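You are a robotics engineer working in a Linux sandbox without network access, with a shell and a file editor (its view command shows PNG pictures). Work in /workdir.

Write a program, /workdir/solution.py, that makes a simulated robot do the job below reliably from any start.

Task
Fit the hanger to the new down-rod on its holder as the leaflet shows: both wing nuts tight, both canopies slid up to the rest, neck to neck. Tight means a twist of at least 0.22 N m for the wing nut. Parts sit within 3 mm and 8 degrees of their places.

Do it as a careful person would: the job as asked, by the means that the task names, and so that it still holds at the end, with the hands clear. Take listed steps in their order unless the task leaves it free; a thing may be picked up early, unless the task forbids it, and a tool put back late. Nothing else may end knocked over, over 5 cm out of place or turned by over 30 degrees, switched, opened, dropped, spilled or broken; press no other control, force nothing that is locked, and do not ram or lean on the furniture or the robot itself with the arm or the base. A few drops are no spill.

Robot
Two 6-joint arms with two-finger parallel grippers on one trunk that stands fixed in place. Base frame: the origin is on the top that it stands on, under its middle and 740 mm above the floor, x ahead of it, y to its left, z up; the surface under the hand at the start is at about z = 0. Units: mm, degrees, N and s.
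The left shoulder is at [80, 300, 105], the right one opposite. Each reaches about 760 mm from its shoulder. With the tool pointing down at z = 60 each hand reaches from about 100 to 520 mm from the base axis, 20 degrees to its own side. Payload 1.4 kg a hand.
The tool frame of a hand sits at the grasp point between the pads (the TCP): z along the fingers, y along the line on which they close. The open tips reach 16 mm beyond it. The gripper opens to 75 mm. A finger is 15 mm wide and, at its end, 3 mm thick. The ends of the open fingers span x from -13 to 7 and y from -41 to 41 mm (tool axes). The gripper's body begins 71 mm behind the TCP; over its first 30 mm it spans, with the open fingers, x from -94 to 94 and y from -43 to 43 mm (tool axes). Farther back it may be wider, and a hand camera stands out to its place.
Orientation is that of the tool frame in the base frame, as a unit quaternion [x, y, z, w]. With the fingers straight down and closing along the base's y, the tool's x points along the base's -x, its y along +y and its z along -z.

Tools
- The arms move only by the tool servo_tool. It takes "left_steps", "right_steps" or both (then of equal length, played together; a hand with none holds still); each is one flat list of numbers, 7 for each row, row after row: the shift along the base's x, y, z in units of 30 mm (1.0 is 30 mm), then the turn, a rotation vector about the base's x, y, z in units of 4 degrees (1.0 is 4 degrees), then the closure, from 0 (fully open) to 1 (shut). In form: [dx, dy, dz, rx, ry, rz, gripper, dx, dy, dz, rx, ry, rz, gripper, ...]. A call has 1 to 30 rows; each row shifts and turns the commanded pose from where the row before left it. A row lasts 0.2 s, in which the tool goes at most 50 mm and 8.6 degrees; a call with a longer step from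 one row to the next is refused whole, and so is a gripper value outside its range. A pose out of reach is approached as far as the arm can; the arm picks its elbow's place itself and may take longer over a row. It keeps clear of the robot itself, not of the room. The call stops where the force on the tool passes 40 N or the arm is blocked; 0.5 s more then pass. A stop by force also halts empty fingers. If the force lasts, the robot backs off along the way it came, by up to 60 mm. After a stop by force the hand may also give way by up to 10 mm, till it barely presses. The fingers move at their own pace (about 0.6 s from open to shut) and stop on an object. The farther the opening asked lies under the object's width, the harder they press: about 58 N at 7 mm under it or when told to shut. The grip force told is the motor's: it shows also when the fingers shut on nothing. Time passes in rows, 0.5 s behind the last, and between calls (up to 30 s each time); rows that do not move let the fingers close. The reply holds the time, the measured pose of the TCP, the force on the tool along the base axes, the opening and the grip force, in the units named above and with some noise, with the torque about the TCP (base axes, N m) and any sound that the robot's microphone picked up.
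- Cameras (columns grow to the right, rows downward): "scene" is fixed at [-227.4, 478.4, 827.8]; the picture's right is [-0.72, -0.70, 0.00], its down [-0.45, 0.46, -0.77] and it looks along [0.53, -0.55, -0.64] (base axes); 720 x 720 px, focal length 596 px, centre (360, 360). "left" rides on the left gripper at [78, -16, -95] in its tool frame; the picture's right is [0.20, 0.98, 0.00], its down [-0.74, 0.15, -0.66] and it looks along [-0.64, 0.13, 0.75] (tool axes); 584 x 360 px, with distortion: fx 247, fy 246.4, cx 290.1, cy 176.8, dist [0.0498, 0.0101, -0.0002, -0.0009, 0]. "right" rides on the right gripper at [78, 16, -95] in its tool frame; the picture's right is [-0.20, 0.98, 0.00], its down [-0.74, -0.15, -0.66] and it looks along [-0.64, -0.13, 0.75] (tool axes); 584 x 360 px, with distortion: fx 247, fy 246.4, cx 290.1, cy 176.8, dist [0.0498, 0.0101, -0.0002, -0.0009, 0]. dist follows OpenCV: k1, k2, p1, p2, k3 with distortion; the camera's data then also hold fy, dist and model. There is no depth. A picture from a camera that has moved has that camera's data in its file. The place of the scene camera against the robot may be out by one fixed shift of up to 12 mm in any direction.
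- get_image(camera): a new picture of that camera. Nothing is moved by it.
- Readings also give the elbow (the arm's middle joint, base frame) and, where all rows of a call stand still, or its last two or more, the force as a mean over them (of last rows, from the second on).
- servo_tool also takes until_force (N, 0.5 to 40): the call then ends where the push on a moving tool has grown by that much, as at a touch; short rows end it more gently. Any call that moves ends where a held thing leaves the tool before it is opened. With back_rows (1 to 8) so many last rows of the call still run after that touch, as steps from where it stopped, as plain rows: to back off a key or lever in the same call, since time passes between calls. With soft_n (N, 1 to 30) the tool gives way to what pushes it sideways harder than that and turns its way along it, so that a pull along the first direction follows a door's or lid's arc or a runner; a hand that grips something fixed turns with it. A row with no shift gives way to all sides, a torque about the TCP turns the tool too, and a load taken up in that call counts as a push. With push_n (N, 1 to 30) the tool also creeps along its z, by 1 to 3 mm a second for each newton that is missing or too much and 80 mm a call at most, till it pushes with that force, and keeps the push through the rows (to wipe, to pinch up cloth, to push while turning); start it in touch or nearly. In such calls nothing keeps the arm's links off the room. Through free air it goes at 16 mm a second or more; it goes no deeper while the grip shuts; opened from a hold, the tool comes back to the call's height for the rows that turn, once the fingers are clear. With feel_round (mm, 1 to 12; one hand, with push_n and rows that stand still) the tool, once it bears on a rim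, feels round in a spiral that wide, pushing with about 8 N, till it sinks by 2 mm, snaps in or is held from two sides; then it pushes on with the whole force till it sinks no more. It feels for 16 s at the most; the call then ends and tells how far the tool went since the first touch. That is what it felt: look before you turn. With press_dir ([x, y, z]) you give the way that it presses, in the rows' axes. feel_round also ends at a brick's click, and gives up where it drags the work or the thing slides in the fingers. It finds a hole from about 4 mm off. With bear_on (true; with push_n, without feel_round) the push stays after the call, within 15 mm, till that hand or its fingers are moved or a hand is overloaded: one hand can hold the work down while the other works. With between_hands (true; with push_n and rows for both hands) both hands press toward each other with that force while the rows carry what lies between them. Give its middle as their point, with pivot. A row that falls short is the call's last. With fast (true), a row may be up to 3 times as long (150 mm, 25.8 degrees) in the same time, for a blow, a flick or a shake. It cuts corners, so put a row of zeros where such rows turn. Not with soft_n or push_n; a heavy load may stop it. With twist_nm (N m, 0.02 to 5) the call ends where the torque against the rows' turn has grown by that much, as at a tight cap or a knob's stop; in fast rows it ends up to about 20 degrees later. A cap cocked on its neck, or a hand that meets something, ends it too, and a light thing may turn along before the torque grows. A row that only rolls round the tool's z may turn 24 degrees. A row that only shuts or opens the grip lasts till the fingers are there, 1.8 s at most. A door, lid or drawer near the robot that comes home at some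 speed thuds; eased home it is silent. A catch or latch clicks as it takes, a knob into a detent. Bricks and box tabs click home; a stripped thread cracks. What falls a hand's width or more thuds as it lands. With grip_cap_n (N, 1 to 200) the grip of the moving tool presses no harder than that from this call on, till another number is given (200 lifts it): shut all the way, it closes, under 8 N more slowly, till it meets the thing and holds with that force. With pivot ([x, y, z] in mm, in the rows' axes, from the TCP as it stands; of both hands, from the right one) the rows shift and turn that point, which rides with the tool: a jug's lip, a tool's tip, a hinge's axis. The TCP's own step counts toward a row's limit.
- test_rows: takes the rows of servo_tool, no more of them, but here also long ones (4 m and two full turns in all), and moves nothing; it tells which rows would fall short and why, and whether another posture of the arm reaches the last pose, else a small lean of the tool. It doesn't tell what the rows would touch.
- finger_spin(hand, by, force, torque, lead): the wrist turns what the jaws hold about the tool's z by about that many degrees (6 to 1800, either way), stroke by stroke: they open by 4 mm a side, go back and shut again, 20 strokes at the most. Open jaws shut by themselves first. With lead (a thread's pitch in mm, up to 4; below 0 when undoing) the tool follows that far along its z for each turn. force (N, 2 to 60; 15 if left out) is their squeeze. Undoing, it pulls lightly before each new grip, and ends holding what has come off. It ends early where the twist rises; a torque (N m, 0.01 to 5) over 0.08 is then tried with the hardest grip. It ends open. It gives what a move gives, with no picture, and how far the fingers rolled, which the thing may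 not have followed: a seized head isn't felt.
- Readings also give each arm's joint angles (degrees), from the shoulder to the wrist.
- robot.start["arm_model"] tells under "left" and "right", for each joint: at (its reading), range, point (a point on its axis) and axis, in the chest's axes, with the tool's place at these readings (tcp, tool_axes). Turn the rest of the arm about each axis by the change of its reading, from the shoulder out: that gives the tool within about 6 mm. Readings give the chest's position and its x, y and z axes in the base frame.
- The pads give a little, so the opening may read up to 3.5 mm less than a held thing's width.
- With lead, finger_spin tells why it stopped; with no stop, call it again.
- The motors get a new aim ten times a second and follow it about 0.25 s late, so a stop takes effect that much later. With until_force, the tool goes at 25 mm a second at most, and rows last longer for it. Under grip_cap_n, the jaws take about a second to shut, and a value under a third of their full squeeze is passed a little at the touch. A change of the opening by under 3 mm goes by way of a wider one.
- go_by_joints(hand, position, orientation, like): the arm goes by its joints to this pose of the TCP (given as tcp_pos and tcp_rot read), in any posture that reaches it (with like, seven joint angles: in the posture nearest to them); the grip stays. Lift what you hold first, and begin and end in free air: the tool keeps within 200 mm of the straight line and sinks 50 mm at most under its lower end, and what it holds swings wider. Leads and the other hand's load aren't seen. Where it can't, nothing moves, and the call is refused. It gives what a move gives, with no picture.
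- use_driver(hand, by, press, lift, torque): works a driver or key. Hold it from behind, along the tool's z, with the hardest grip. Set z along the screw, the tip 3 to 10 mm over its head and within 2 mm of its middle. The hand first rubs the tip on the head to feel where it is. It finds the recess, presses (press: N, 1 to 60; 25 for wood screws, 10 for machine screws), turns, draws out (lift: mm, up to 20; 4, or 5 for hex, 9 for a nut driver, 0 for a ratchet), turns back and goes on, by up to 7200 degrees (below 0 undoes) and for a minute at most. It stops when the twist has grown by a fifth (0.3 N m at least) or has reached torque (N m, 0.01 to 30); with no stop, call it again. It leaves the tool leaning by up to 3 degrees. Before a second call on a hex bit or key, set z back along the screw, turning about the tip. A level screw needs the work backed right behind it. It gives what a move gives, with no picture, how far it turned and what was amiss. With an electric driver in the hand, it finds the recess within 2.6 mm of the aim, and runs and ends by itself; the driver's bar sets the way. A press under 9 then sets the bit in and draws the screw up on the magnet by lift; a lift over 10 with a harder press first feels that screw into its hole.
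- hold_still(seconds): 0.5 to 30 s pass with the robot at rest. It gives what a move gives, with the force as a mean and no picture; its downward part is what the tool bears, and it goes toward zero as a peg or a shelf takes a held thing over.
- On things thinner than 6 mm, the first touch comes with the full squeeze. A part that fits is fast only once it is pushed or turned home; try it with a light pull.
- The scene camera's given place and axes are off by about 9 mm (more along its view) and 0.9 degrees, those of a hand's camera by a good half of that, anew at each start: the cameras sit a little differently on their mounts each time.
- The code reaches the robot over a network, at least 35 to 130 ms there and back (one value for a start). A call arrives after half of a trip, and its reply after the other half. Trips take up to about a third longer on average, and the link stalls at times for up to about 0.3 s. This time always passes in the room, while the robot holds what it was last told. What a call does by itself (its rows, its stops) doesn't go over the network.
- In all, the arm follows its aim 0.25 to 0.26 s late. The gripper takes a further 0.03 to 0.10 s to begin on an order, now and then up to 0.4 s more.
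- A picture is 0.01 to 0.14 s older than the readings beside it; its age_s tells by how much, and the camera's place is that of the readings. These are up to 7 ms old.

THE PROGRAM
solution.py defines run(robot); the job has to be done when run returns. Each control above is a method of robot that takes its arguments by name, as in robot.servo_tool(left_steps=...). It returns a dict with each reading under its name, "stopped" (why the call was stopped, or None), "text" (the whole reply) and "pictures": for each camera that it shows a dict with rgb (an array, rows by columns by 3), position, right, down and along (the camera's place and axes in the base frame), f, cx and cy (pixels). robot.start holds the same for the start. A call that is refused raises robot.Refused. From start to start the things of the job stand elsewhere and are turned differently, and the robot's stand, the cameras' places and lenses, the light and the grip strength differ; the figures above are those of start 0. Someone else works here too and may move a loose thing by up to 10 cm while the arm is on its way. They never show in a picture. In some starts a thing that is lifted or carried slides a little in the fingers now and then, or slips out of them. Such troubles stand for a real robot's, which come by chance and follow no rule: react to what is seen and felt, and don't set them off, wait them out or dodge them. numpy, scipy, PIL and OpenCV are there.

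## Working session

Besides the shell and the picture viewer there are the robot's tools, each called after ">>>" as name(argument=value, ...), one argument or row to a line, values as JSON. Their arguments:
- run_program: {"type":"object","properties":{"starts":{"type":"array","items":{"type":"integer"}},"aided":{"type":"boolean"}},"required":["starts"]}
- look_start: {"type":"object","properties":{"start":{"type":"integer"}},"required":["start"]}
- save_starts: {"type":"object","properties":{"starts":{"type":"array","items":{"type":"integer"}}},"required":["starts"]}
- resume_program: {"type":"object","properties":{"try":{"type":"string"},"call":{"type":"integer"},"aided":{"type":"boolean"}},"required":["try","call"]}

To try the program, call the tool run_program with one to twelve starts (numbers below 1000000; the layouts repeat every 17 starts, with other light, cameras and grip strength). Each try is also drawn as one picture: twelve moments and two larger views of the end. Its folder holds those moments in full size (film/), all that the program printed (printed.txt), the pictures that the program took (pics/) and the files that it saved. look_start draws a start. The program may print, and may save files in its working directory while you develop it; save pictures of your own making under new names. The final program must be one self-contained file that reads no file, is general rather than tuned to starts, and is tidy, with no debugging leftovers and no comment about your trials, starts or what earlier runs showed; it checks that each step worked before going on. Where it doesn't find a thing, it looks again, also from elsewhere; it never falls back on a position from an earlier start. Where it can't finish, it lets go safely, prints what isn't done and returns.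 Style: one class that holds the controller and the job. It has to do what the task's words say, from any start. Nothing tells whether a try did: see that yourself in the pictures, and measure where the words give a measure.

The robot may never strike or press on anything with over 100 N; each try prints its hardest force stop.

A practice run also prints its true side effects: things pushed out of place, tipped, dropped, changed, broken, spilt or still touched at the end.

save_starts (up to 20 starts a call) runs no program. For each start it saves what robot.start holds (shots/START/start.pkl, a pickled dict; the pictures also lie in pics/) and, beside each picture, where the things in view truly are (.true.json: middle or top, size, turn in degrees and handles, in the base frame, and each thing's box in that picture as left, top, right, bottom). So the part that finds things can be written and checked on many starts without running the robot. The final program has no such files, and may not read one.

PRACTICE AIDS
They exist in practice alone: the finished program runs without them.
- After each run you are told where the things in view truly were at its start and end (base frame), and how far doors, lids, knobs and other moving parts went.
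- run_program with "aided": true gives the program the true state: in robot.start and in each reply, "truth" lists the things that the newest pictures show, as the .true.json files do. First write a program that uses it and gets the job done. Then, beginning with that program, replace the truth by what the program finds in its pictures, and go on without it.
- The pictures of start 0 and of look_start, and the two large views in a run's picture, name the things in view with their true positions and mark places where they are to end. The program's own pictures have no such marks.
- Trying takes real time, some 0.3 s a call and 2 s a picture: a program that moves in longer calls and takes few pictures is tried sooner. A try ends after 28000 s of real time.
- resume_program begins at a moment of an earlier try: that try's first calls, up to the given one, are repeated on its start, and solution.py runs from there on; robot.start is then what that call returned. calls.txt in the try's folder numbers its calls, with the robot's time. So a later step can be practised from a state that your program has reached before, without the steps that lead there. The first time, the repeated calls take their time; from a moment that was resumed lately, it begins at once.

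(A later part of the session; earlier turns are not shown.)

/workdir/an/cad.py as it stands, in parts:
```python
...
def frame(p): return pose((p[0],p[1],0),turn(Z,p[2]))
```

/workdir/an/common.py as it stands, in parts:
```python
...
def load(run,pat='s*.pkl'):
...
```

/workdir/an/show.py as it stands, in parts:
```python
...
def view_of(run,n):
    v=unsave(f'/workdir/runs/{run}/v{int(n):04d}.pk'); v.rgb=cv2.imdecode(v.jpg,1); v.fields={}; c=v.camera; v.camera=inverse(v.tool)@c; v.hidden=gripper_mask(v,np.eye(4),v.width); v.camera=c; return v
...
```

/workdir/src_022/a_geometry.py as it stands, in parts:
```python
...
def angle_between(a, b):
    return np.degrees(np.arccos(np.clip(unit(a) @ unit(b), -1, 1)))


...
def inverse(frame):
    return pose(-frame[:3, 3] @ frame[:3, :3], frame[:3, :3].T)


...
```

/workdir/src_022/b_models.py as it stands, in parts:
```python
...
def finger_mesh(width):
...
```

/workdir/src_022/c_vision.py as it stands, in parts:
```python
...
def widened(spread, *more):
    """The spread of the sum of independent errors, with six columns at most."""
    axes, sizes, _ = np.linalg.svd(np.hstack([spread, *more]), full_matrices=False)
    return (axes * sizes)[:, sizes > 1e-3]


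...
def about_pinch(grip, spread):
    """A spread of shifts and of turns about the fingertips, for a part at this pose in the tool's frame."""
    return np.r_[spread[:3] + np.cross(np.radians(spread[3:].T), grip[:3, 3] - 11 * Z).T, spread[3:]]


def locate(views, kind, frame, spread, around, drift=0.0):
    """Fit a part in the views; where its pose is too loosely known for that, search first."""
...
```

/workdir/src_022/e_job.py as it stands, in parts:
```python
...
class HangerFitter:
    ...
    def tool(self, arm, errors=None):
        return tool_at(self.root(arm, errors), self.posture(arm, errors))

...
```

```bash
cd /workdir/an; python show.py 022_start512 459 479 484 498 503 521 both r=28 s=300 c=6; grep -A8 "^#46[0-2] \|^#48[0-3] \|^#50[0-2] " ../runs/022_start512/texts.txt | grep "^#\|stopp\|right_gripper_w" | head; awk '/^#/{n=$1" "$3" "$4" "$5" "$6} /right_gripper_width/{w=$2} /right_gripper_force/{print n,w,$2}' ../runs/022_start512/texts.txt | sed -n '/#458/,/#503/p'; sed -n '/^def is_pinched/,/^def /p;/^def about_pinch/,/^def /p' ../src/*.py
```

```text
#460 servo_tool {'right_steps': 2}
#461 servo_tool {'right_steps': 4}
#462 servo_tool {'right_steps': 2, 'grip_cap_n': 12}
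#480 servo_tool {'right_steps': 2}
#481 servo_tool {'right_steps': 4}
#482 servo_tool {'right_steps': 2, 'grip_cap_n': 12}
#483 servo_tool {'right_steps': 8}
#500 servo_tool {'right_steps': 4}
#501 servo_tool {'right_steps': 2, 'grip_cap_n': 12}
#502 servo_tool {'right_steps': 8}
#458 {'right_steps': 8}   33.7 0.0
#460 {'right_steps': 2}   33.7 0.0
#461 {'right_steps': 4}   33.7 0.1
#462 {'right_steps': 2, 'grip_cap_n': 12} 0.3 21.9
#463 {'right_steps': 8}   0.3 22.6
#464 {'right_steps': 30}   0.3 22.6
#465 {'right_steps': 8}   0.3 22.2
#466 {'left_steps': 2}   0.3 22.0
#468 {'left_steps': 19}   0.3 22.0
#470 {'left_steps': 9}   0.3 22.2
#472 {'left_steps': 15}   0.3 22.3
#474 {'left_steps': 18}   0.3 22.2
#475 {'right_steps': 30}   33.0 0.0
#476 {'right_steps': 7}   33.0 0.1
#478 {'right_steps': 9}   33.0 0.0
#480 {'right_steps': 2}   32.8 0.0
#481 {'right_steps': 4}   32.8 0.1
#482 {'right_steps': 2, 'grip_cap_n': 12} 21.3 15.4
#483 {'right_steps': 8}   21.3 15.0
#485 {'right_steps': 2}   21.3 15.0
#487 {'right_steps': 4}   21.3 15.5
#488 {'right_steps': 30}   21.3 15.3
#489 {'right_steps': 9}   21.3 15.0
#491 {'right_steps': 8}   21.3 15.1
#492 {'right_steps': 2}   30.2 0.2
#493 {'right_steps': 9}   30.3 0.0
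#495 {'right_steps': 10}   33.2 0.1
#497 {'right_steps': 9}   33.2 0.0
#499 {'right_steps': 2}   33.3 0.1
#500 {'right_steps': 4}   33.3 0.1
#501 {'right_steps': 2, 'grip_cap_n': 12} 21.6 14.5
#502 {'right_steps': 8}   21.6 14.5
#504 {'right_steps': 2}   21.6 14.7
#506 {'right_steps': 4}   21.6 14.3
#507 {'right_steps': 9}   21.2 14.6
#509 {'right_steps': 8}   21.2 14.2
#510 {'right_steps': 2}   30.3 0.0
#511 {'right_steps': 9}   30.3 0.1
#513 {'right_steps': 6}   33.4 0.1
#515 {'right_steps': 9}   33.4 0.0
#517 {'right_steps': 2}   33.2 0.1
#518 {'right_steps': 3}   33.1 0.1
#519 {'right_steps': 2, 'grip_cap_n': 12} 21.3 14.4
#520 {'right_steps': 8}   21.3 14.1
#522 {'right_steps': 2}   21.3 14.5
#524 {'right_steps': 4}   21.3 14.0
#525 {'right_steps': 6}   21.3 14.1
#527 {'right_steps': 9}   21.3 14.6
#528 {'right_steps': 2}   30.6 0.1
#529 {'right_steps': 9}   30.6 0.2
#531 {'right_steps': 6}   33.3 0.1
#533 {'right_steps': 8}   33.3 0.0
#535 {'right_steps': 2}   33.3 0.1
#536 {'right_steps': 3}   33.2 0.0
#537 {'right_steps': 2, 'grip_cap_n': 12} 21.3 15.1
#538 {'right_steps': 8}   21.3 14.8
#540 {'right_steps': 2}   21.3 15.1
#542 {'right_steps': 4}   21.3 15.2
#543 {'right_steps': 6}   21.3 14.8
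#545 {'right_steps': 8}   21.3 14.7
#546 {'right_steps': 2}   30.6 0.0
#547 {'right_steps': 9}   30.6 0.0
#549 {'right_steps': 6}   33.5 0.1
#551 {'right_steps': 8}   33.5 0.1
#553 {'right_steps': 2}   33.5 0.0
#554 {'right_steps': 4}   33.5 0.1
#555 {'right_steps': 2, 'grip_cap_n': 12} 21.4 14.1
#556 {'right_steps': 8}   21.4 13.8
#558 {'right_steps': 14}   21.4 13.9
#560 {'right_steps': 2}   21.4 14.4
#562 {'right_steps': 4}   21.4 14.2
#563 {'right_steps': 14}   21.4 13.7
#565 {'right_steps': 8}   21.4 13.5
#566 {'right_steps': 2}   30.4 0.1
#567 {'right_steps': 9}   30.4 0.1
#569 {'right_steps': 6}   33.4 0.1
#571 {'right_steps': 8}   33.4 0.0
#573 {'right_steps': 2}   33.2 0.0
#574 {'right_steps': 3}   33.1 0.2
#575 {'right_steps': 2, 'grip_cap_n': 12} 21.1 15.5
#576 {'right_steps': 8}   21.1 15.0
#578 {'right_steps': 2}   21.1 15.3
#580 {'right_steps': 4}   21.1 15.8
#581 {'right_steps': 6}   21.1 15.0
#583 {'right_steps': 8}   21.1 15.0
#584 {'right_steps': 2}   30.2 0.1
#585 {'right_steps': 9}   30.2 0.1
#587 {'right_steps': 6}   33.4 0.1
#589 {'right_steps': 9}   33.4 0.1
#591 {'right_steps': 2}   33.4 0.1
#592 {'right_steps': 3}   33.3 0.0
#593 {'right_steps': 2, 'grip_cap_n': 12} 21.6 15.5
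#594 {'right_steps': 8}   21.6 15.3
#596 {'right_steps': 14}   21.6 15.5
#598 {'right_steps': 6}   21.6 15.6
#600 {'right_steps': 6}   21.6 14.9
#601 {'right_steps': 5}   21.6 15.6
#603 {'right_steps': 4}   21.6 15.9
#604 {'right_steps': 3}   21.6 15.0
#606 {'right_steps': 2}   30.3 0.1
#607 {'right_steps': 8}   30.3 0.1
#609 {'right_steps': 16}   0.0 45.2
#611 {'right_steps': 19}   33.3 0.1
#613 {'right_steps': 9}   33.3 0.1
#615 {'right_steps': 2}   33.3 0.1
#616 {'right_steps': 4}   33.3 0.0
#617 {'right_steps': 2, 'grip_cap_n': 12} 21.6 15.0
#618 {'right_steps': 8}   21.6 14.6
#620 {'right_steps': 14}   21.6 14.6
#622 {'right_steps': 6}   21.6 14.8
#624 {'right_steps': 5}   21.6 14.6
#625 {'right_steps': 5}   21.6 14.8
#627 {'right_steps': 4}   21.6 15.0
#629 {'right_steps': 2}   30.5 0.0
#630 {'right_steps': 9}   30.5 0.0
#632 {'right_steps': 10}   0.1 45.1
#634 {'right_steps': 13}   47.8 0.1
#636 {'right_steps': 8}   47.8 0.1
#638 {'right_steps': 2}   47.8 0.0
#639 {'right_steps': 3}   47.7 0.1
#640 {'right_steps': 2, 'grip_cap_n': 200} 37.4 59.3
#641 {'right_steps': 8}   37.4 59.3
#643 {'right_steps': 13}   37.4 58.5
#645 {'right_steps': 6}   37.4 58.6
#647 {'right_steps': 6}   37.4 58.9
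#649 {'right_steps': 22, 'twist_nm': 0.3} 37.4 58.4
#651 {'right_steps': 2}   50.3 0.0
#652 {'right_steps': 15}   50.3 0.1
#654 {'right_steps': 2, 'grip_cap_n': 200} 13.8 59.1
#655 {'right_steps': 13, 'twist_nm': 0.22} 13.8 58.4
#656 {'right_steps': 2}   49.9 0.2
#657 {'right_steps': 15}   49.9 0.2
#659 {'right_steps': 2, 'grip_cap_n': 200} 37.1 58.4
#660 {'right_steps': 13, 'twist_nm': 0.22} 37.1 58.4
#661 {'right_steps': 2}   50.4 0.1
#662 {'right_steps': 15}   50.4 0.1
#664 {'right_steps': 2, 'grip_cap_n': 200} 13.9 58.5
#665 {'right_steps': 13, 'twist_nm': 0.22} 13.8 59.2
#666 {'right_steps': 2}   50.1 0.0
#667 {'right_steps': 15}   50.1 0.0
#669 {'right_steps': 2}   50.1 0.1
#670 {'right_steps': 2, 'grip_cap_n': 200} 37.2 59.0
#671 {'right_steps': 12, 'twist_nm': 0.22} 37.2 58.7
#672 {'right_steps': 2}   50.5 0.0
#673 {'right_steps': 15}   50.5 0.1
#675 {'right_steps': 2, 'grip_cap_n': 200} 13.9 58.4
#676 {'right_steps': 13, 'twist_nm': 0.22} 13.9 59.6
#677 {'right_steps': 2}   50.1 0.0
#678 {'right_steps': 15}   50.1 0.0
#680 {'right_steps': 2, 'grip_cap_n': 200} 37.4 58.7
#681 {'right_steps': 13, 'twist_nm': 0.22} 37.4 59.0
#682 {'right_steps': 2}   50.2 0.1
#683 {'right_steps': 15}   50.2 0.1
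#685 {'right_steps': 3}   50.2 0.0
#686 {'right_steps': 2, 'grip_cap_n': 200} 13.8 59.0
#687 {'right_steps': 12, 'twist_nm': 0.22} 13.8 58.7
#688 {'right_steps': 2}   49.8 0.0
#689 {'right_steps': 15}   49.8 0.0
#691 {'right_steps': 2, 'grip_cap_n': 200} 37.4 58.7
#692 {'right_steps': 13, 'twist_nm': 0.22} 37.4 58.8
#693 {'right_steps': 2}   50.4 0.1
#694 {'right_steps': 15}   50.4 0.0
#696 {'right_steps': 2, 'grip_cap_n': 200} 13.8 59.3
#697 {'right_steps': 13, 'twist_nm': 0.22} 13.8 58.6
#698 {'right_steps': 2}   50.1 0.0
#699 {'right_steps': 15}   50.1 0.3
#701 {'right_steps': 2, 'grip_cap_n': 200} 37.2 58.5
#702 {'right_steps': 13, 'twist_nm': 0.22} 37.2 58.7
#703 {'right_steps': 2}   50.1 0.1
#704 {'right_steps': 15}   50.1 0.1
#706 {'right_steps': 3}   50.1 0.1
#707 {'right_steps': 2, 'grip_cap_n': 200} 14.0 59.0
#708 {'right_steps': 12, 'twist_nm': 0.22} 14.0 59.1
#709 {'right_steps': 2}   49.8 0.0
#710 {'right_steps': 15}   49.8 0.0
#712 {'right_steps': 2, 'grip_cap_n': 200} 37.4 59.3
#713 {'right_steps': 13, 'twist_nm': 0.22} 37.4 58.7
#714 {'right_steps': 2}   49.6 0.0
#715 {'right_steps': 15}   49.6 0.1
#717 {'right_steps': 2, 'grip_cap_n': 200} 13.9 58.5
#718 {'right_steps': 13, 'twist_nm': 0.22} 13.9 58.7
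#719 {'right_steps': 2}   50.2 0.0
#720 {'right_steps': 15}   50.2 0.0
#722 {'right_steps': 2, 'grip_cap_n': 200} 37.3 59.2
#723 {'right_steps': 13, 'twist_nm': 0.22} 37.3 58.8
#724 {'right_steps': 2}   50.6 0.1
#725 {'right_steps': 15}   50.6 0.1
#727 {'right_steps': 2, 'grip_cap_n': 200} 13.8 58.7
#728 {'right_steps': 13, 'twist_nm': 0.22} 13.8 58.8
#729 {'right_steps': 2}   49.9 0.0
#730 {'right_steps': 15}   49.9 0.0
#732 {'right_steps': 3}   49.9 0.1
#733 {'right_steps': 2, 'grip_cap_n': 200} 37.6 58.8
#734 {'right_steps': 12, 'twist_nm': 0.22} 37.6 59.2
#735 {'right_steps': 2}   49.6 0.1
#736 {'right_steps': 15}   49.6 0.0
#738 {'right_steps': 2, 'grip_cap_n': 200} 13.9 58.8
#739 {'right_steps': 13, 'twist_nm': 0.22} 13.8 58.7
#740 {'right_steps': 2}   49.7 0.1
#741 {'right_steps': 15}   49.7 0.1
#743 {'right_steps': 2, 'grip_cap_n': 200} 37.1 58.7
#744 {'right_steps': 13, 'twist_nm': 0.22} 37.1 59.1
#745 {'right_steps': 2}   50.6 0.0
#746 {'right_steps': 15}   50.6 0.1
#748 {'right_steps': 2, 'grip_cap_n': 200} 14.0 59.6
#749 {'right_steps': 13, 'twist_nm': 0.22} 14.0 58.9
#750 {'right_steps': 2}   50.1 0.1
#751 {'right_steps': 15}   50.1 0.1
#753 {'right_steps': 3}   50.1 0.0
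#754 {'right_steps': 2, 'grip_cap_n': 200} 37.4 58.7
#755 {'right_steps': 12, 'twist_nm': 0.22} 37.4 58.7
#756 {'right_steps': 2}   50.3 0.1
#757 {'right_steps': 15}   50.3 0.0
#759 {'right_steps': 2, 'grip_cap_n': 200} 13.8 59.1
#760 {'right_steps': 13, 'twist_nm': 0.22} 13.8 59.0
#761 {'right_steps': 2}   50.0 0.0
#762 {'right_steps': 15}   50.0 0.0
#764 {'right_steps': 2, 'grip_cap_n': 200} 37.3 58.6
#765 {'right_steps': 13, 'twist_nm': 0.22} 37.3 58.9
#766 {'right_steps': 2}   50.5 0.0
#767 {'right_steps': 15}   50.5 0.1
#769 {'right_steps': 2}   50.5 0.0
#770 {'right_steps': 2, 'grip_cap_n': 200} 13.7 58.8
#771 {'right_steps': 12, 'twist_nm': 0.22} 13.7 59.2
#772 {'right_steps': 3}   13.7 59.0
#773 {'right_steps': 3}   13.7 59.1
#774 {'right_steps': 3}   13.7 59.2
#775 {'right_steps': 3}   13.7 58.7
#776 {'right_steps': 3}   13.7 59.0
#777 {'right_steps': 3}   13.7 59.3
#778 {'right_steps': 3}   13.7 58.5
#779 {'right_steps': 3}   13.6 58.9
#780 {'right_steps': 3}   13.7 58.8
#781 {'right_steps': 3}   13.2 59.1
#782 {'right_steps': 2}   50.1 0.1
#783 {'right_steps': 15}   50.1 0.0
#785 {'right_steps': 4}   50.1 0.0
#786 {'right_steps': 2, 'grip_cap_n': 200} 37.2 59.3
#787 {'right_steps': 14, 'twist_nm': 0.22} 37.2 58.7
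#788 {'right_steps': 3}   37.2 59.1
#789 {'right_steps': 3}   37.2 59.5
#790 {'right_steps': 3}   37.2 58.8
#791 {'right_steps': 3}   37.2 59.2
#792 {'right_steps': 3}   37.2 58.9
#793 {'right_steps': 2}   50.3 0.1
#794 {'right_steps': 8}   50.3 0.0
#795 {'right_steps': 20}   47.4 0.1
#797 {'right_steps': 8}   47.4 0.1
#799 {'right_steps': 2}   47.4 0.0
#800 {'right_steps': 3}   47.2 0.1
#801 {'right_steps': 2, 'grip_cap_n': 20} 38.0 15.9
#802 {'right_steps': 14}   38.0 16.0
#804 {'right_steps': 30}   38.0 16.2
#805 {'right_steps': 1}   38.0 16.1
#807 {'right_steps': 8}   38.0 16.3
#808 {'right_steps': 2}   46.8 0.1
#809 {'right_steps': 9}   46.8 0.1
#811 {'right_steps': 20}   46.8 0.2
#812 {'left_steps': 24}   46.8 0.0
#814 {'left_steps': 8}   46.8 0.1
#816 {'left_steps': 2}   46.8 0.0
#817 {'left_steps': 4}   46.8 0.1
#818 {'left_steps': 2, 'grip_cap_n': 20} 46.8 0.0
#819 {'left_steps': 14}   46.8 0.1
#821 {'left_steps': 30}   46.8 0.0
#822 {'left_steps': 2}   46.8 0.0
#824 {'left_steps': 4}   46.8 0.1
#825 {'left_steps': 2}   46.8 0.1
#826 {'left_steps': 2}   46.8 0.1
#827 {'left_steps': 8}   46.8 0.1
#828 {'left_steps': 25}   46.8 0.1
def about_pinch(grip, spread):
    """A spread of shifts and of turns about the fingertips, for a part at this pose in the tool's frame."""
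    return np.r_[spread[:3] + np.cross(np.radians(spread[3:].T), grip[:3, 3] - 11 * Z).T, spread[3:]]


def locate(views, kind, frame, spread, around, drift=0.0):
def is_pinched(kind, grip, width):
    """Whether both pads still cover a part at this pose in the tool's frame."""
    x, y, z = apply(grip, kind.surface).T
    covered = (z < TIP + 1) & (z > -15) & (x < FINGER[-1, 1] + 1) & (x > np.interp(z, FINGER[:, 0], FINGER[:, 2]) - 1)
    return all((covered & (np.abs(y - side * width / 2) < 3)).any() for side in (-1, 1))
# --------------------------------------------------------------------------
# The controller and the job
# --------------------------------------------------------------------------

DEAD_BAND = np.array([0.07, 0.23, 0.16, 0.42, 0.38, 0.45])
LEAST_STEP = np.array([0.02, 0.02, 0.025, 0.04, 0.05, 0.12])
STIFFNESS = np.radians([80, 80, 80, 10, 10, 10])
BASE_PLAY = 0.12
WRIST_PLAY = np.array([0, 0, 0, 0.2, 0.2, 0])
# An arm's errors: joint offsets, give under gravity, passing slack, and its foot's shift and tilt.
OFFSETS, GIVE, SLACK, FOOT = slice(0, 6), slice(6, 12), slice(12, 18), slice(18, 23)
USUAL_ERRORS = np.r_[np.zeros(6), 0, 0.035, 0.07, 0.15, 0.2, 0, np.zeros(8), -1, 0, -0.6]
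ERROR_SIZES = np.r_[1.6, 1.6, 1.8, 2.8, 2.6, 2.8, 0.001, 0.015, 0.05, 0.12, 0.15, 0.1,
                    0.11, 0.07, 0.08, 0.09, 0.09, 0.12, 9, 3, 2, 0.3, 0.4]
STAND_SIZES = np.array([14.0, 14.0, 1.0])
WATCHED = slice(-6, None)
VIEW_NOISE = spread_of(0.2, 0.2, 0.2, 0.07, 0.07, 0.07)
GRIP_DOUBT = spread_of(0.6, 0.3, 0.6, 0.8, 1.5, 1.5)
WOBBLE = spread_of(1.5, 2, 1.5, 5, 4, 5)
SLIDE = spread_of(2.5, 0.3, 2.5, 1.5, 7, 1.5)
BOLT_PLAY = np.c_[spread_of(0.25, 0.25, 0.1, 0, 0, 1), [0.3, 0, 0, 0, 0.8, 0], [0, -0.3, 0, 0.8, 0, 0]]
ROD_PLAY = np.c_[spread_of(0.3, 0.4, 0.3, 0.05, 1, 0.01), [0.8, 0, 0, 0, 0, 0.34]]
PARKED = np.array([70.0, -25, 105, 70, 0, 0])
TIGHT = 0.4
SHOVE = 32.0
UNSEEN = block(-380, 200, -740, 360, 0, 48)
UNDER_SHELF = block(88, 275, -349, 35, 0, 60)
WORKROOM = block(-45, 45, -420, 30, 0, 130)
ROD_ROOM = block(-42, 42, -425, REST_END, 0, 100)
SPOTS = lattice(np.arange(-370, 211, 20), np.arange(-710, 331, 20), [14])
# Offsets for one try after another: along and across the line of sight, and for a bolt's head about its shank.
PECKS = np.array([[0, 0, 0], [0, 0, 0], [1, 0, 0], [-1, 0, 0], [0, 0.9, 10], [0, -0.9, -10], [0, 0, 20], [2, 0, 0],
                  [-2, 0, 0], [1, 1, -20], [-1, -1, 10], [1, -1, -10], [-1, 1, 30], [0, 0, 0]])


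class Trouble(Exception):
    """A step did not work as meant."""


class Missing(Trouble):
    """A part is not where it was last seen."""


class HangerFitter:
    """All poses are kept in the bench's frame; only readings and aims are in the robot's base frame."""

    def __init__(self, robot):
        self.robot = robot
        self.errors = np.r_[np.zeros(3), USUAL_ERRORS, USUAL_ERRORS, np.zeros(6)]
        self.sizes = np.r_[STAND_SIZES, ERROR_SIZES, ERROR_SIZES, np.zeros(6)]
        self.watched = None
        self.doubt = np.diag(self.sizes ** 2)
        self.arms = {}
        for k, hand in enumerate(HANDS):
            reading = self.reading_in(robot.start, hand)
            self.arms[hand] = Record(
                name=hand, index=3 + len(ERROR_SIZES) * k + np.arange(len(ERROR_SIZES)), aim=reading, closure=0.0,
                joints=joints_for(ROOTS[hand], reading), play=0.0, expected=reading, trimming=0.3,
                load=None, parked=PARKED * [1 - 2 * k, 1, 1, 1, 1, 1],
                mount=inverse(reading) @ camera_of(robot.start["pictures"][hand]), blur=0.0,
                lens=lens_of(robot.start["pictures"][hand]))
        self.note(robot.start)
        self.things, self.fitted, self.chance = [], [None] * len(STEPS), np.random.default_rng(0)
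        self.searching, self.last_seen, self.misses, self.upset, self.setbacks = True, None, [], False, 0
< truncated lines 357-1379 >
...ctions = heading(plan.goal[:3, 0]) - sweep, [0.1]
                arm.load, nut.plan = None, plan
                nut.frame = pose((*plan.axis[:2], min(nut.frame[2, 3], BOLT_TOP + 7.5)), turn(Z, heading(nut.frame[:3, 0])))
                return
            self.stroke(arm, plan.axis, self.tool(arm), -wrap(heading(plan.goal[:3, 0]) - heading(nut.frame[:3, 0])) - 2)
            self.hover(arm, shifted(self.tool(arm), 15 * Z), speed=4)
        raise Trouble("the wing nut does not take its thread")

    def nut_grip(self, plan, angle):
        """The tool pose at the nut's present height, that far before the end of the hand's stroke."""
        return pose((*plan.axis[:2], plan.thing.frame[2, 3]), turn(Z, plan.last_yaw + angle)) @ plan.hold

    def stroke_left(self, plan):
        """How many degrees the hand may still turn the nut before it must take a new grip."""
        return wrap(heading((self.tool(plan.arm) @ inverse(plan.hold))[:3, 0]) - plan.last_yaw - 60) + 60

    def bear_down(self, plan):
        """Use up the stroke in small steps, or stop once two in a row find the nut tight; the twist of the last two."""
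        arm, lead, twists = plan.arm, 3.5, [0.0, 0.0]
        while self.stroke_left(plan) > 4 and min(twists[-2:]) < TIGHT and len(twists) < 45:
            before = self.stroke_left(plan)
            self.stroke(arm, plan.axis, self.nut_grip(plan, before), lead, still=2)
            twists.append(self.reply[arm.name + "_torque"][2] - np.median(plan.frictions))
            gained = before - self.stroke_left(plan)
            self.say("twist", self.stroke_left(plan), twists[-1], arm.width, lead)  #dev
            lead = np.clip(lead + np.clip(0.5 * (3.5 - gained), -2, 1.2) * (twists[-1] < TIGHT), 2, 12)
        return min(twists[-2:])

    def tighten(self, plan, snug=False):
        """Turn the nut by quarter turns, held in turn by its hub and its wings' ends, till the twist is reached."""
        arm, nut, least, unseen = plan.arm, plan.thing, min(plan.target.sweep - 90, 45), 0

        def room():
            return least + (heading(nut.frame[:3, 0]) - plan.last_yaw - least) % 90

        for count in range(70):
            self.set_jaws(arm, 50)
            now = self.stroke_left(plan)
            if self.stroke(arm, plan.axis, self.nut_grip(plan, now), now - room() - 2, still=2):
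                self.trim(arm)
            nut.spread = spread_of(0.4, 0.4, 0.4, 1, 1, 8)
            self.watch(nut)
            unseen = 0 if self.refine(arm, nut, self.look(arm), leeways=(0.0, 1.0), least=0.4) else unseen + 1
            angle, height = room(), nut.frame[2, 3]
            self.say("nut", count, unseen, nut.frame[:3, 3], angle)  #dev
            if abs(angle - self.stroke_left(plan)) > 4:
                self.glide(arm, self.nut_grip(plan, angle))
            self.shut(arm, NUT.force)
            if arm.width < 10 and unseen:
                raise Missing(nut)
            start = shifted(self.nut_grip(plan, angle), -Z * (height > NUT_HEIGHT + 6.5) * min(1 + count / 5, 3))
            if not snug and self.stroke(arm, plan.axis, start, angle, twist_nm=0.22):
                plan.frictions.append(self.reply[arm.name + "_torque"][2])
            twist = self.bear_down(plan)
            angle -= self.stroke_left(plan)
            nut.frame = shifted(turned(nut.frame, turn(Z, -angle)), -LEAD * angle / 360 * Z)
            snug = twist > 0.13
            if twist > TIGHT:
                self.set_jaws(arm, 50)
                self.watch(None)
                self.hover(arm, shifted(self.tool(arm), 35 * Z), speed=8)
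                if height > NUT_HEIGHT + 2.5:
                    raise Trouble("the wing nut binds on its thread")
                return
        raise Trouble("the wing nut does not come tight")

    def retighten(self, nut):
        plan, arm = nut.plan, nut.plan.arm
        self.park(self.other(arm))
        arm.closure = 1 - 50 / OPEN
        self.travel(arm, shifted(self.nut_grip(plan, 60), 35 * Z))
        self.look(arm)
        self.glide(arm, self.nut_grip(plan, 60))
        self.tighten(plan, snug=nut.frame[2, 3] < NUT_HEIGHT + 1)

    def pick_up(self, plan):
        """Grasp the plan's part and lift it, right off the bolts if it is stuck on them; False where a new plan is needed."""
        arm, thing = plan.arm, plan.thing
        self.say("PLAN", thing.kind.name, arm.name, plan.cost, plan.target.entry, plan.awkward, plan.width, plan.lead, plan.goal[:3, 3], plan.target.sweep)  #dev
        if not self.grasp(plan):
            return False
        if plan.awkward:
            self.hover(arm, backed(self.tool(arm), 40, plan.lead), speed=4)
            self.refine_grip(arm, self.look(arm))
        else:
            self.lift_clear(arm, 25)
            self.check_load(arm)
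        return True

    def lift_clear(self, arm, least):
        """Raise the load by this much, and above the bolts' ends if it is around or beside them."""
        corners = apply(self.tool(arm) @ arm.load.grip, arm.load.thing.kind.corners)
        near = np.linalg.norm(corners[:, None, :2] - [[0, 0], [0, -PITCH]], axis=2).min() < 15
        self.hover(arm, shifted(self.tool(arm), max(least, near * (BOLT_TOP + 15 - corners[:, 2].min())) * Z))

    def advance(self, number):
        """Do the next thing that this step of the leaflet needs; the part, once it is fitted."""
        kind, targets = STEPS[number].kind, STEPS[number].targets
        loose = [thing for thing in self.things if not self.is_fitted(thing)]
        own = [thing for thing in loose if thing.kind is kind]
        for thing in own:
            if thing.plan:
                self.retighten(thing)
                return thing
            if thing.hanging:
                if self.way_left(thing, targets[0]) < 1.9 + 0.2 * thing.pushes:
                    return thing
                return self.push_canopy(thing, targets[0])
        in_the_way = next((thing for thing in loose if self.is_in_the_way(thing, kind)), None)
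        if in_the_way:
            plan = self.choose([in_the_way], next(step.targets for step in STEPS if step.kind is in_the_way.kind), False)
        else:
            plan = self.choose(own, targets)
        if plan is None:
            raise Trouble(f"no way was found to take the {(in_the_way.kind if in_the_way else kind).name}")
        if plan.target is None or not plan.target.entry:
            return self.move(plan)
        if not self.pick_up(plan):
            return None
        if kind is NUT:
            self.start_nut(plan)
            self.tighten(plan)
            return plan.thing
        try:
            self.engage(plan, (2.5, 5.5), 3.3, 3.2)
            view = self.slide_home(plan, 5.5)
        except Trouble:
            if plan.arm.load and kind is CANOPY:
                self.glide(plan.arm, self.tool_for(plan, -plan.target.approach), speed=4)
            raise
        if kind is not CANOPY and plan.thing.frame[2, 3] < plan.goal[2, 3] + 2.5:
            self.fitted[number] = plan.thing
            self.measure_carriers(plan.arm, view, -Z)
            if kind is WASHER and not self.washer_is_on(plan.goal):
                raise Missing(plan.thing)
            return plan.thing

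    # ---- the job ----

    def lose(self, thing):
        """Forget where a part is."""
        self.watch(None)
        self.things = [other for other in self.things if other is not thing]
        self.fitted = [None if other is thing else other for other in self.fitted]
        self.last_seen, self.searching = thing.frame[:3, 3], True

    def lay_aside(self, arm):
        """Put the load down wherever there is room for it, lying flat if the hand can."""
        thing = arm.load.thing
        self.lift_clear(arm, 5)
        grasp = Record(holds=inverse(arm.load.grip)[None], widths=np.array([arm.width]), openings=np.zeros(1), leads=Z[None],
                       costs=np.zeros(1))
        solids = self.obstacles(arm)
        frames = [pose(spot, turn(Z, yaw)) @ thing.kind.rests[thing.kind is CANOPY]
                  for spot in self.free_spots(thing)[:3] for yaw in range(0, 360, 30)]
        plans = (self.plan(arm, thing, grasp, on_mat(all_shifted(frames, lift * Z)), solids) for lift in (0, 3, 7))
        grasps = {arm.name: grasp, self.other(arm).name: Record(holds=[])}
        plan = next(filter(None, plans), None) or self.rescue_plan(thing, grasps, {arm.name: solids})
        if plan is None:
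            raise Trouble(f"there is no room to put the {thing.kind.name} down")
        self.put_down(plan)

    def free_hand(self, arm):
        """Bring the hand into free air and empty it."""
        if arm.load:
            self.set_jaws(arm, 0)
            view = self.look(arm)
            thin = arm.load.width < 4
            if self.refine_grip(arm, view) and (thin or arm.width > 0.8) or not thin and arm.width > 1.5:
                arm.load.width = arm.width
                return self.lay_aside(arm)
            self.lose(arm.load.thing)
            arm.load = None
        if clearance(self.root(arm), self.posture(arm), self.balls(arm), self.obstacles(arm))[0] < 12:
            if arm.width > 1:
                self.set_jaws(arm, max(arm.width + 4 * (arm.closure == 1), OPEN * (1 - arm.closure)))
            self.hover(arm, backed(self.tool(arm), 30))

    def look_over_holder(self, number):
        """After a part was lost near the holder: see whether it fell into its place, and whether the bolts still stand."""
        step = STEPS[number]
        goal = step.targets[0].frames[0]
        if step.kind is WASHER:
            if self.lacking(WASHER) and self.washer_is_on(goal):
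                self.things.append(thing_of(WASHER, goal, BOLT_PLAY))
                self.fitted[number] = self.things[-1]
            return
        views = self.close_views(goal[:3, 3])
        for bolt in filter(None, self.bolts) if not self.fitted[2] else ():
            found = locate(views, BOLT, bolt.frame, widened(BOLT_PLAY, 2 * VIEW_NOISE), self.scenery([bolt]), 1)
            if found.total > 15 and found.share < 0.25:
                self.lose(bolt)
        if self.lacking(step.kind) and views and all(self.fitted[:number]):
            frames, spread = [goal], spread_of(0.8, 0.8, 0.6, 0.5, 0.5, 1)
            if step.kind is BOLT:
                frames = [find_flats(views, goal, self.scenery(), 1)]
            if step.kind is CANOPY:
                frames = [shifted(goal, -left * Y - Z) for left in np.arange(0, goal[1, 3] - ROD_END + 20, 16)]
                spread = spread_of(1, 6, 1, 4, 1, 3)
            found = max((locate(views, step.kind, frame, spread, self.scenery(), 1) for frame in frames),
                        key=lambda found: found.share)
            self.say("landed?", found.share, found.total, found.frame[:3, 3])  #dev
            if found.share > 0.5 * step.kind.contrast ** 0.5 and step.kind is not NUT:
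                self.things.append(thing_of(step.kind, found.frame, widened(found.spread, 3 * VIEW_NOISE)))
                self.things[-1].hanging = step.kind is CANOPY
                self.fitted[number] = None if step.kind is CANOPY else self.things[-1]

    def inspect(self):
        """Look over the finished work from a distance; a canopy that is not home counts as still to do."""
        for view in islice(self.views_of(np.array([0, -170, 70.0]), 270, 330), 1):
            for number in (-2, -1):
                canopy = self.fitted[number]
                canopy.spread = widened(canopy.spread, spread_of(0, 1.5, 0, 0, 0, 0))
                if self.refine(view.arm, canopy, view) and self.way_left(canopy, STEPS[number].targets[0]) > 3:
                    self.fitted[number] = None

    @staticmethod
    def way_left(canopy, target):
        return (target.frames[0] - canopy.frame)[1, 3]

    def work(self):
        """Take the leaflet's steps in their order, setting right whatever goes wrong on the way."""
        tries = np.zeros(len(STEPS), int)
        while not all(self.fitted):
            number = [thing is None for thing in self.fitted].index(True)
            tries[number] += 1
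            if tries[number] > 14:
                raise Trouble(f"{STEPS[number].name} could not be fitted")
            try:
                self.checkpoint(STEPS[number].name)  #dev
                for arm in self.arms.values():
                    if arm.load or self.upset:
                        self.free_hand(arm)
                self.upset = False
                if self.last_seen is not None and distances(WORKROOM, self.last_seen[None])[0, 0] < 10 < self.last_seen[2] - 25:
                    self.look_over_holder(number)
                    if self.fitted[number] or not all(self.fitted[:number]):
                        self.find_parts()
                        continue
                self.find_parts()
                thing = self.advance(number)
                if thing and thing.kind is NUT and number == 10:
                    self.retighten(self.fitted[9])
                self.fitted[number] = thing
                if all(self.fitted):
                    self.inspect()
            except Trouble as trouble:
                self.say("TROUBLE", type(trouble).__name__, trouble.args[0].kind.name if isinstance(trouble, Missing) else trouble)  #dev
                self.troubles += 1  #dev
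                if self.troubles > self.patience: raise  #dev
                self.upset = True
                if isinstance(trouble, Missing):
                    self.lose(trouble.args[0])

    def get_ready(self):
        """Learn where the robot, its cameras and the parts are."""
        share = self.find_stand()
        self.calibrate()
        if share < 0.55:
            for arm in self.arms.values():
                self.park(arm)
            self.find_stand()
        views = []
        for arm in list(self.arms.values())[::-1]:
            self.park(self.other(arm))
            views += self.anchor(arm)
        self.find_parts(views)

    def finish(self):
        """Empty the hands, take them clear of the work and tell what is left undone."""
        for arm in self.arms.values():
            with suppress(Trouble):
                self.free_hand(arm)
            with suppress(Trouble):
                if arm.load:
                    self.set_jaws(arm, arm.width + 10)
                    arm.load = None
                    self.free_hand(arm)
            with suppress(Trouble):
                if not all(self.fitted):
                    self.park(arm)
        undone = [step.name for step, thing in zip(STEPS, self.fitted) if thing is None]
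        print("Not fitted: " + ", ".join(undone) if undone else "The hanger and both canopies are fitted.")

    def do_job(self):
        try:
            self.get_ready()
            self.work()
        except Trouble as trouble:
            print("Stopped:", trouble)
        finally:
            self.finish()
```

View /workdir/tmp/a.png

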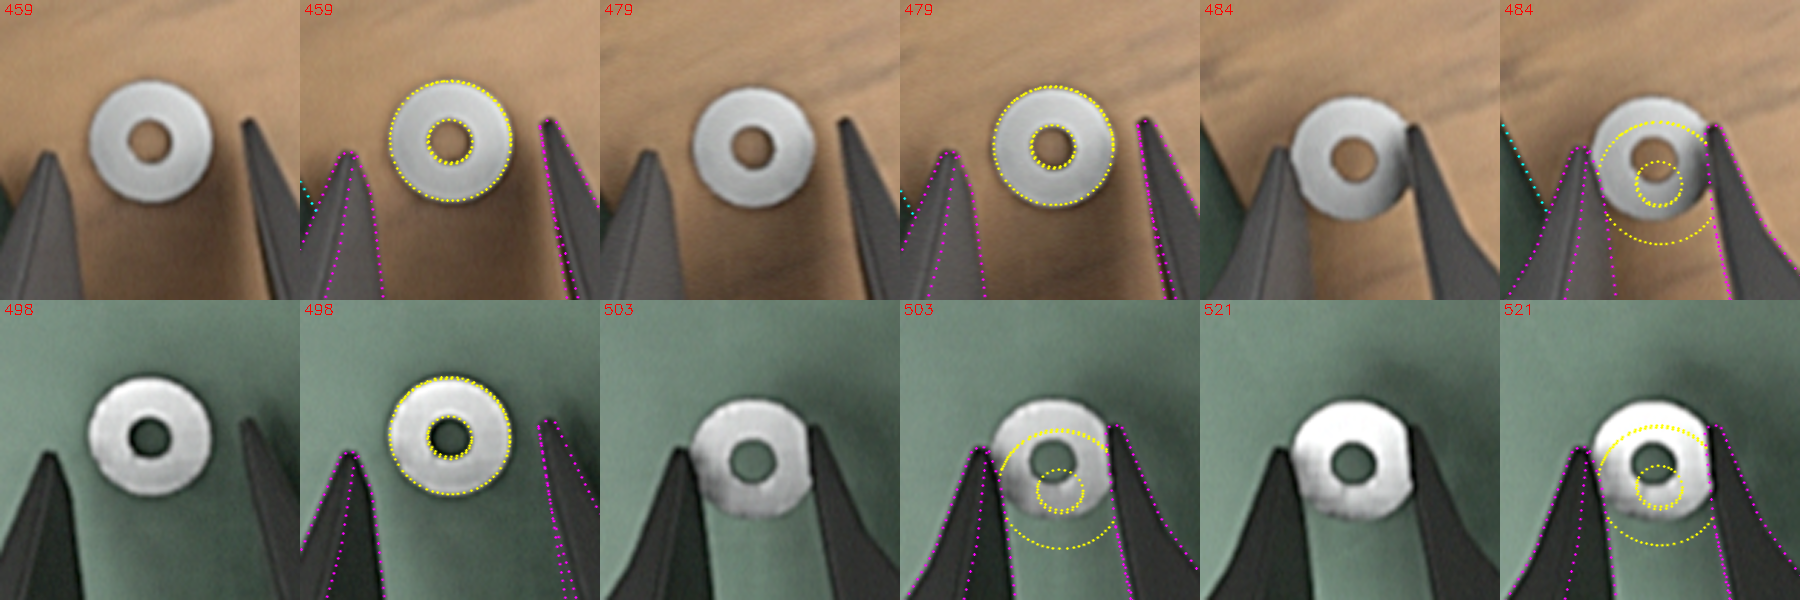

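```bash
cd /workdir/an; cat > t51.py <<'E'
from show import *
import re,glob
np.set_printoptions(precision=1,suppress=True)
for d in sorted(glob.glob('/workdir/runs/02[12]_*')):
    run=d.split('/')[-1]; L=open(d+'/log.txt').read().splitlines()
    W={}
    n=None
    for l in open(d+'/texts.txt'):
        if l[0]=='#': n=int(l.split()[0][1:])
        m=re.match(r'(\w+)_gripper_width: (\S+)',l)
        if m: W[n,m[1]]=float(m[2])
    for i,l in enumerate(L):
        if 'PLAN washer' in l:
            hand=l.split()[5]
            rest=[]
            for x in L[i+1:i+14]:
                if 'PLAN' in x or 'CHECK' in x: break
                rest.append(x)
            g=[x for x in rest if ' grip ' in x]; r=[x for x in rest if 'refine washer' in x]
            pre=view_of(run,int(r[-1].split()[0][1:])) if r else None
            tilt=np.degrees(np.arctan2(pre.tool[2,0],-pre.tool[2,2])) if pre else 0
            if not g:
                n=int(rest[-1].split()[0][1:]); print(run[4:],n,hand[0],'tilt %.0f'%tilt,rest[-1].split(' ',3)[3][:30],'w',W.get((n,hand)),r[-1].split('[')[-1] if r else ''); continue
            n=int(g[0].split()[0][1:]); v=view_of(run,n); mount=inverse(v.tool)@v.camera
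            close=Record(rgb=v.rgb,lens=v.lens,camera=mount,hidden=None,fields={})
            f=locate([close],WASHER,v.load.taken,about_pinch(v.load.taken,widened(GRIP_DOUBT,2.5*SLIDE)),finger_mesh(v.width))
            print(run[4:],n,hand[0],'tilt %.0f'%tilt,g[0].split()[4],'w',v.width,'taken',v.load.taken[:3,3],'found',f.frame[:3,3],'dtilt %.0f'%angle_between(f.frame[:3,2],v.load.taken[:3,2]),'%.2f'%f.share)
E
python t51.py
```

```text
start340 446 l tilt 30 TROUBLE Missing washer w 0.5 -32.78 173.14   8.84]
start340 466 l tilt 30 True w 21.4 taken [-2.9  0.4 18.8] found [-3.   0.5 19. ] dtilt 1 0.87
start340 491 r tilt -23 True w 21.5 taken [ 5.1  0.  16.2] found [ 4.3 -0.  16.7] dtilt 1 0.30
start341 476 l tilt 15 True w 21.7 taken [-4.9  0.  16.6] found [-4.6  0.2 18.3] dtilt 6 0.62
start341 498 l tilt 15 TROUBLE Trouble the hand was s w 10.3 -38.09 198.81   8.73]
start341 520 l tilt 15 True w 21.7 taken [-7.4  0.1 15.2] found [-8.2  0.4 16.2] dtilt 0 0.61
start344 433 l tilt 22 True w 21.8 taken [-4.8  0.2 16.9] found [-5.1  0.3 17.4] dtilt 1 0.89
start344 454 l tilt 23 True w 21.4 taken [-2.2  0.2 18.6] found [-2.6  0.3 19.2] dtilt 2 0.75
start344 477 l tilt 23 True w 21.4 taken [-2.4  0.  17. ] found [-2.5  0.1 17.3] dtilt 1 0.86
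start348 704 l tilt 22 True w 21.6 taken [-7.5  0.  15.8] found [-6.1 -0.2 15.9] dtilt 2 0.85
start348 728 l tilt 22 True w 21.7 taken [-3.4  0.4 17.9] found [-3.3  0.6 17.9] dtilt 0 0.81
start351 486 l tilt 23 True w 21.5 taken [-3.1 -0.1 18. ] found [-3.2 -0.1 18.2] dtilt 5 0.75
start351 510 l tilt 30 True w 21.4 taken [-4.6 -0.  17.8] found [-4.6 -0.  17.9] dtilt 4 0.81
start511 284 l tilt 22 TROUBLE Missing washer w 0.3 -38.81 198.89   9.13]
start511 295 l tilt 22 TROUBLE Missing washer w None -31.6  193.52   8.84]
start511 315 l tilt 22 True w 21.7 taken [-3.4  0.1 17.4] found [-3.2  0.1 17.3] dtilt 1 0.88
start511 340 l tilt 22 True w 21.3 taken [-3.1  0.1 18. ] found [-4.2  0.3 19.3] dtilt 4 0.85
start512 462 r tilt 30 TROUBLE Missing washer w 0.3 -57.07 204.29   9.02]
start512 484 r tilt 30 False w 21.3 taken [-7.5 -0.  17.2] found [-3.5 -0.2 19.9] dtilt 2 0.96
start512 503 r tilt 23 False w 21.6 taken [-8.6 -0.  16.4] found [-3.9 -0.5 19.9] dtilt 2 0.91
start512 521 r tilt 22 False w 21.3 taken [-7.9  0.  16.7] found [-4.  -0.4 19.3] dtilt 2 0.91
start512 539 r tilt 22 False w 21.3 taken [-8.1  0.  15.9] found [-4.2 -0.4 19.3] dtilt 1 0.93
start512 557 r tilt 23 True w 21.4 taken [-7.2 -0.  17. ] found [-5.2 -0.3 18.6] dtilt 1 0.95
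start512 577 r tilt 22 False w 21.1 taken [-7.1 -0.  17. ] found [-5.6 -0.4 19.2] dtilt 2 0.95
start512 595 r tilt 22 True w 21.6 taken [-7.8 -0.  16.5] found [-7.4 -0.2 17.8] dtilt 0 0.93
start512 619 r tilt -6 True w 21.6 taken [ 2.4 -0.1 12.6] found [ 2.5 -0.  12.5] dtilt 2 0.80
start513 311 l tilt 22 True w 21.5 taken [-4.2  0.3 18.2] found [-4.5  0.5 18.6] dtilt 1 0.95
start513 336 l tilt 15 True w 21.6 taken [-8.1  0.  16.9] found [-5.6  0.2 17.4] dtilt 1 0.90
start513 357 l tilt 22 True w 21.7 taken [-6.5  0.  16.5] found [-5.9  0.5 16.7] dtilt 1 0.99
start515 346 l tilt 22 True w 21.6 taken [-0.4  0.2 18.3] found [-0.7  0.2 18.9] dtilt 4 0.88
start515 371 l tilt 15 True w 22.0 taken [-3.3  0.2 18.2] found [-4.4  0.6 19.9] dtilt 3 0.93
start517 311 r tilt 22 TROUBLE Missing washer w 0.0 -74.75 198.64   8.54]
start517 339 r tilt 22 False w 21.5 taken [-8.   0.  15.8] found [-5.6 -0.  19.1] dtilt 2 0.96
start517 358 r tilt 23 False w 21.5 taken [-7.5 -0.  16.1] found [-5.3 -0.2 19.4] dtilt 6 0.96
start517 377 r tilt 23 False w 21.6 taken [-7.3  0.  16.1] found [-3.6 -0.  18.9] dtilt 1 0.97
start517 396 r tilt 22 True w 21.4 taken [-6.1 -0.1 17.5] found [-6.6 -0.2 18.2] dtilt 3 0.96
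start517 420 r tilt 22 True w 21.4 taken [-3.5  0.1 18.3] found [-3.8 -0.  18.8] dtilt 5 0.94
start519 304 l tilt 15 True w 21.6 taken [-4.1  0.  16.6] found [-4.   0.3 18.5] dtilt 2 0.81
start519 328 l tilt 15 True w 21.6 taken [-2.4  0.1 17.6] found [-3.   0.3 18.5] dtilt 2 0.90
start520 296 r tilt 22 TROUBLE Missing washer w 27.6 -149.64  199.06   17.38]
start520 323 r tilt 22 True w 23.2 taken [-4.6  0.  13.9] found [-3.2  0.  13.8] dtilt 1 0.87
start520 349 r tilt 23 True w 21.6 taken [-3.6 -0.1 18.2] found [-3.6 -0.1 18.1] dtilt 0 0.84
start522 316 l tilt 22 True w 21.6 taken [-5.6  0.1 17.7] found [-6.   0.2 18.2] dtilt 3 0.92
start522 346 l tilt 30 True w 21.2 taken [-4.1  0.1 18.6] found [-4.4  0.1 18.9] dtilt 3 1.00
start523 397 l tilt 15 True w 21.4 taken [-4.1 -0.  16.9] found [-4.9  0.1 16.6] dtilt 2 0.89
start523 421 l tilt 15 True w 21.7 taken [-5.1 -0.  16.4] found [-5.1  0.3 18.6] dtilt 3 0.97
start525 352 r tilt 22 True w 21.7 taken [-1.8 -0.3 18.9] found [-2.4 -0.5 19.9] dtilt 3 0.95
start525 376 r tilt 22 True w 21.5 taken [-4.6 -0.  17.8] found [-3.9  0.2 16.9] dtilt 2 0.81
start526 319 l tilt 22 True w 21.5 taken [-2.7  0.  18.1] found [-3.   0.1 18.6] dtilt 2 1.00
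start526 338 l tilt 22 TROUBLE Missing washer w None -64.4  144.86   8.89]
start526 357 l tilt 22 True w 21.5 taken [-3.4  0.1 18. ] found [-3.5  0.1 18.1] dtilt 1 0.98
```

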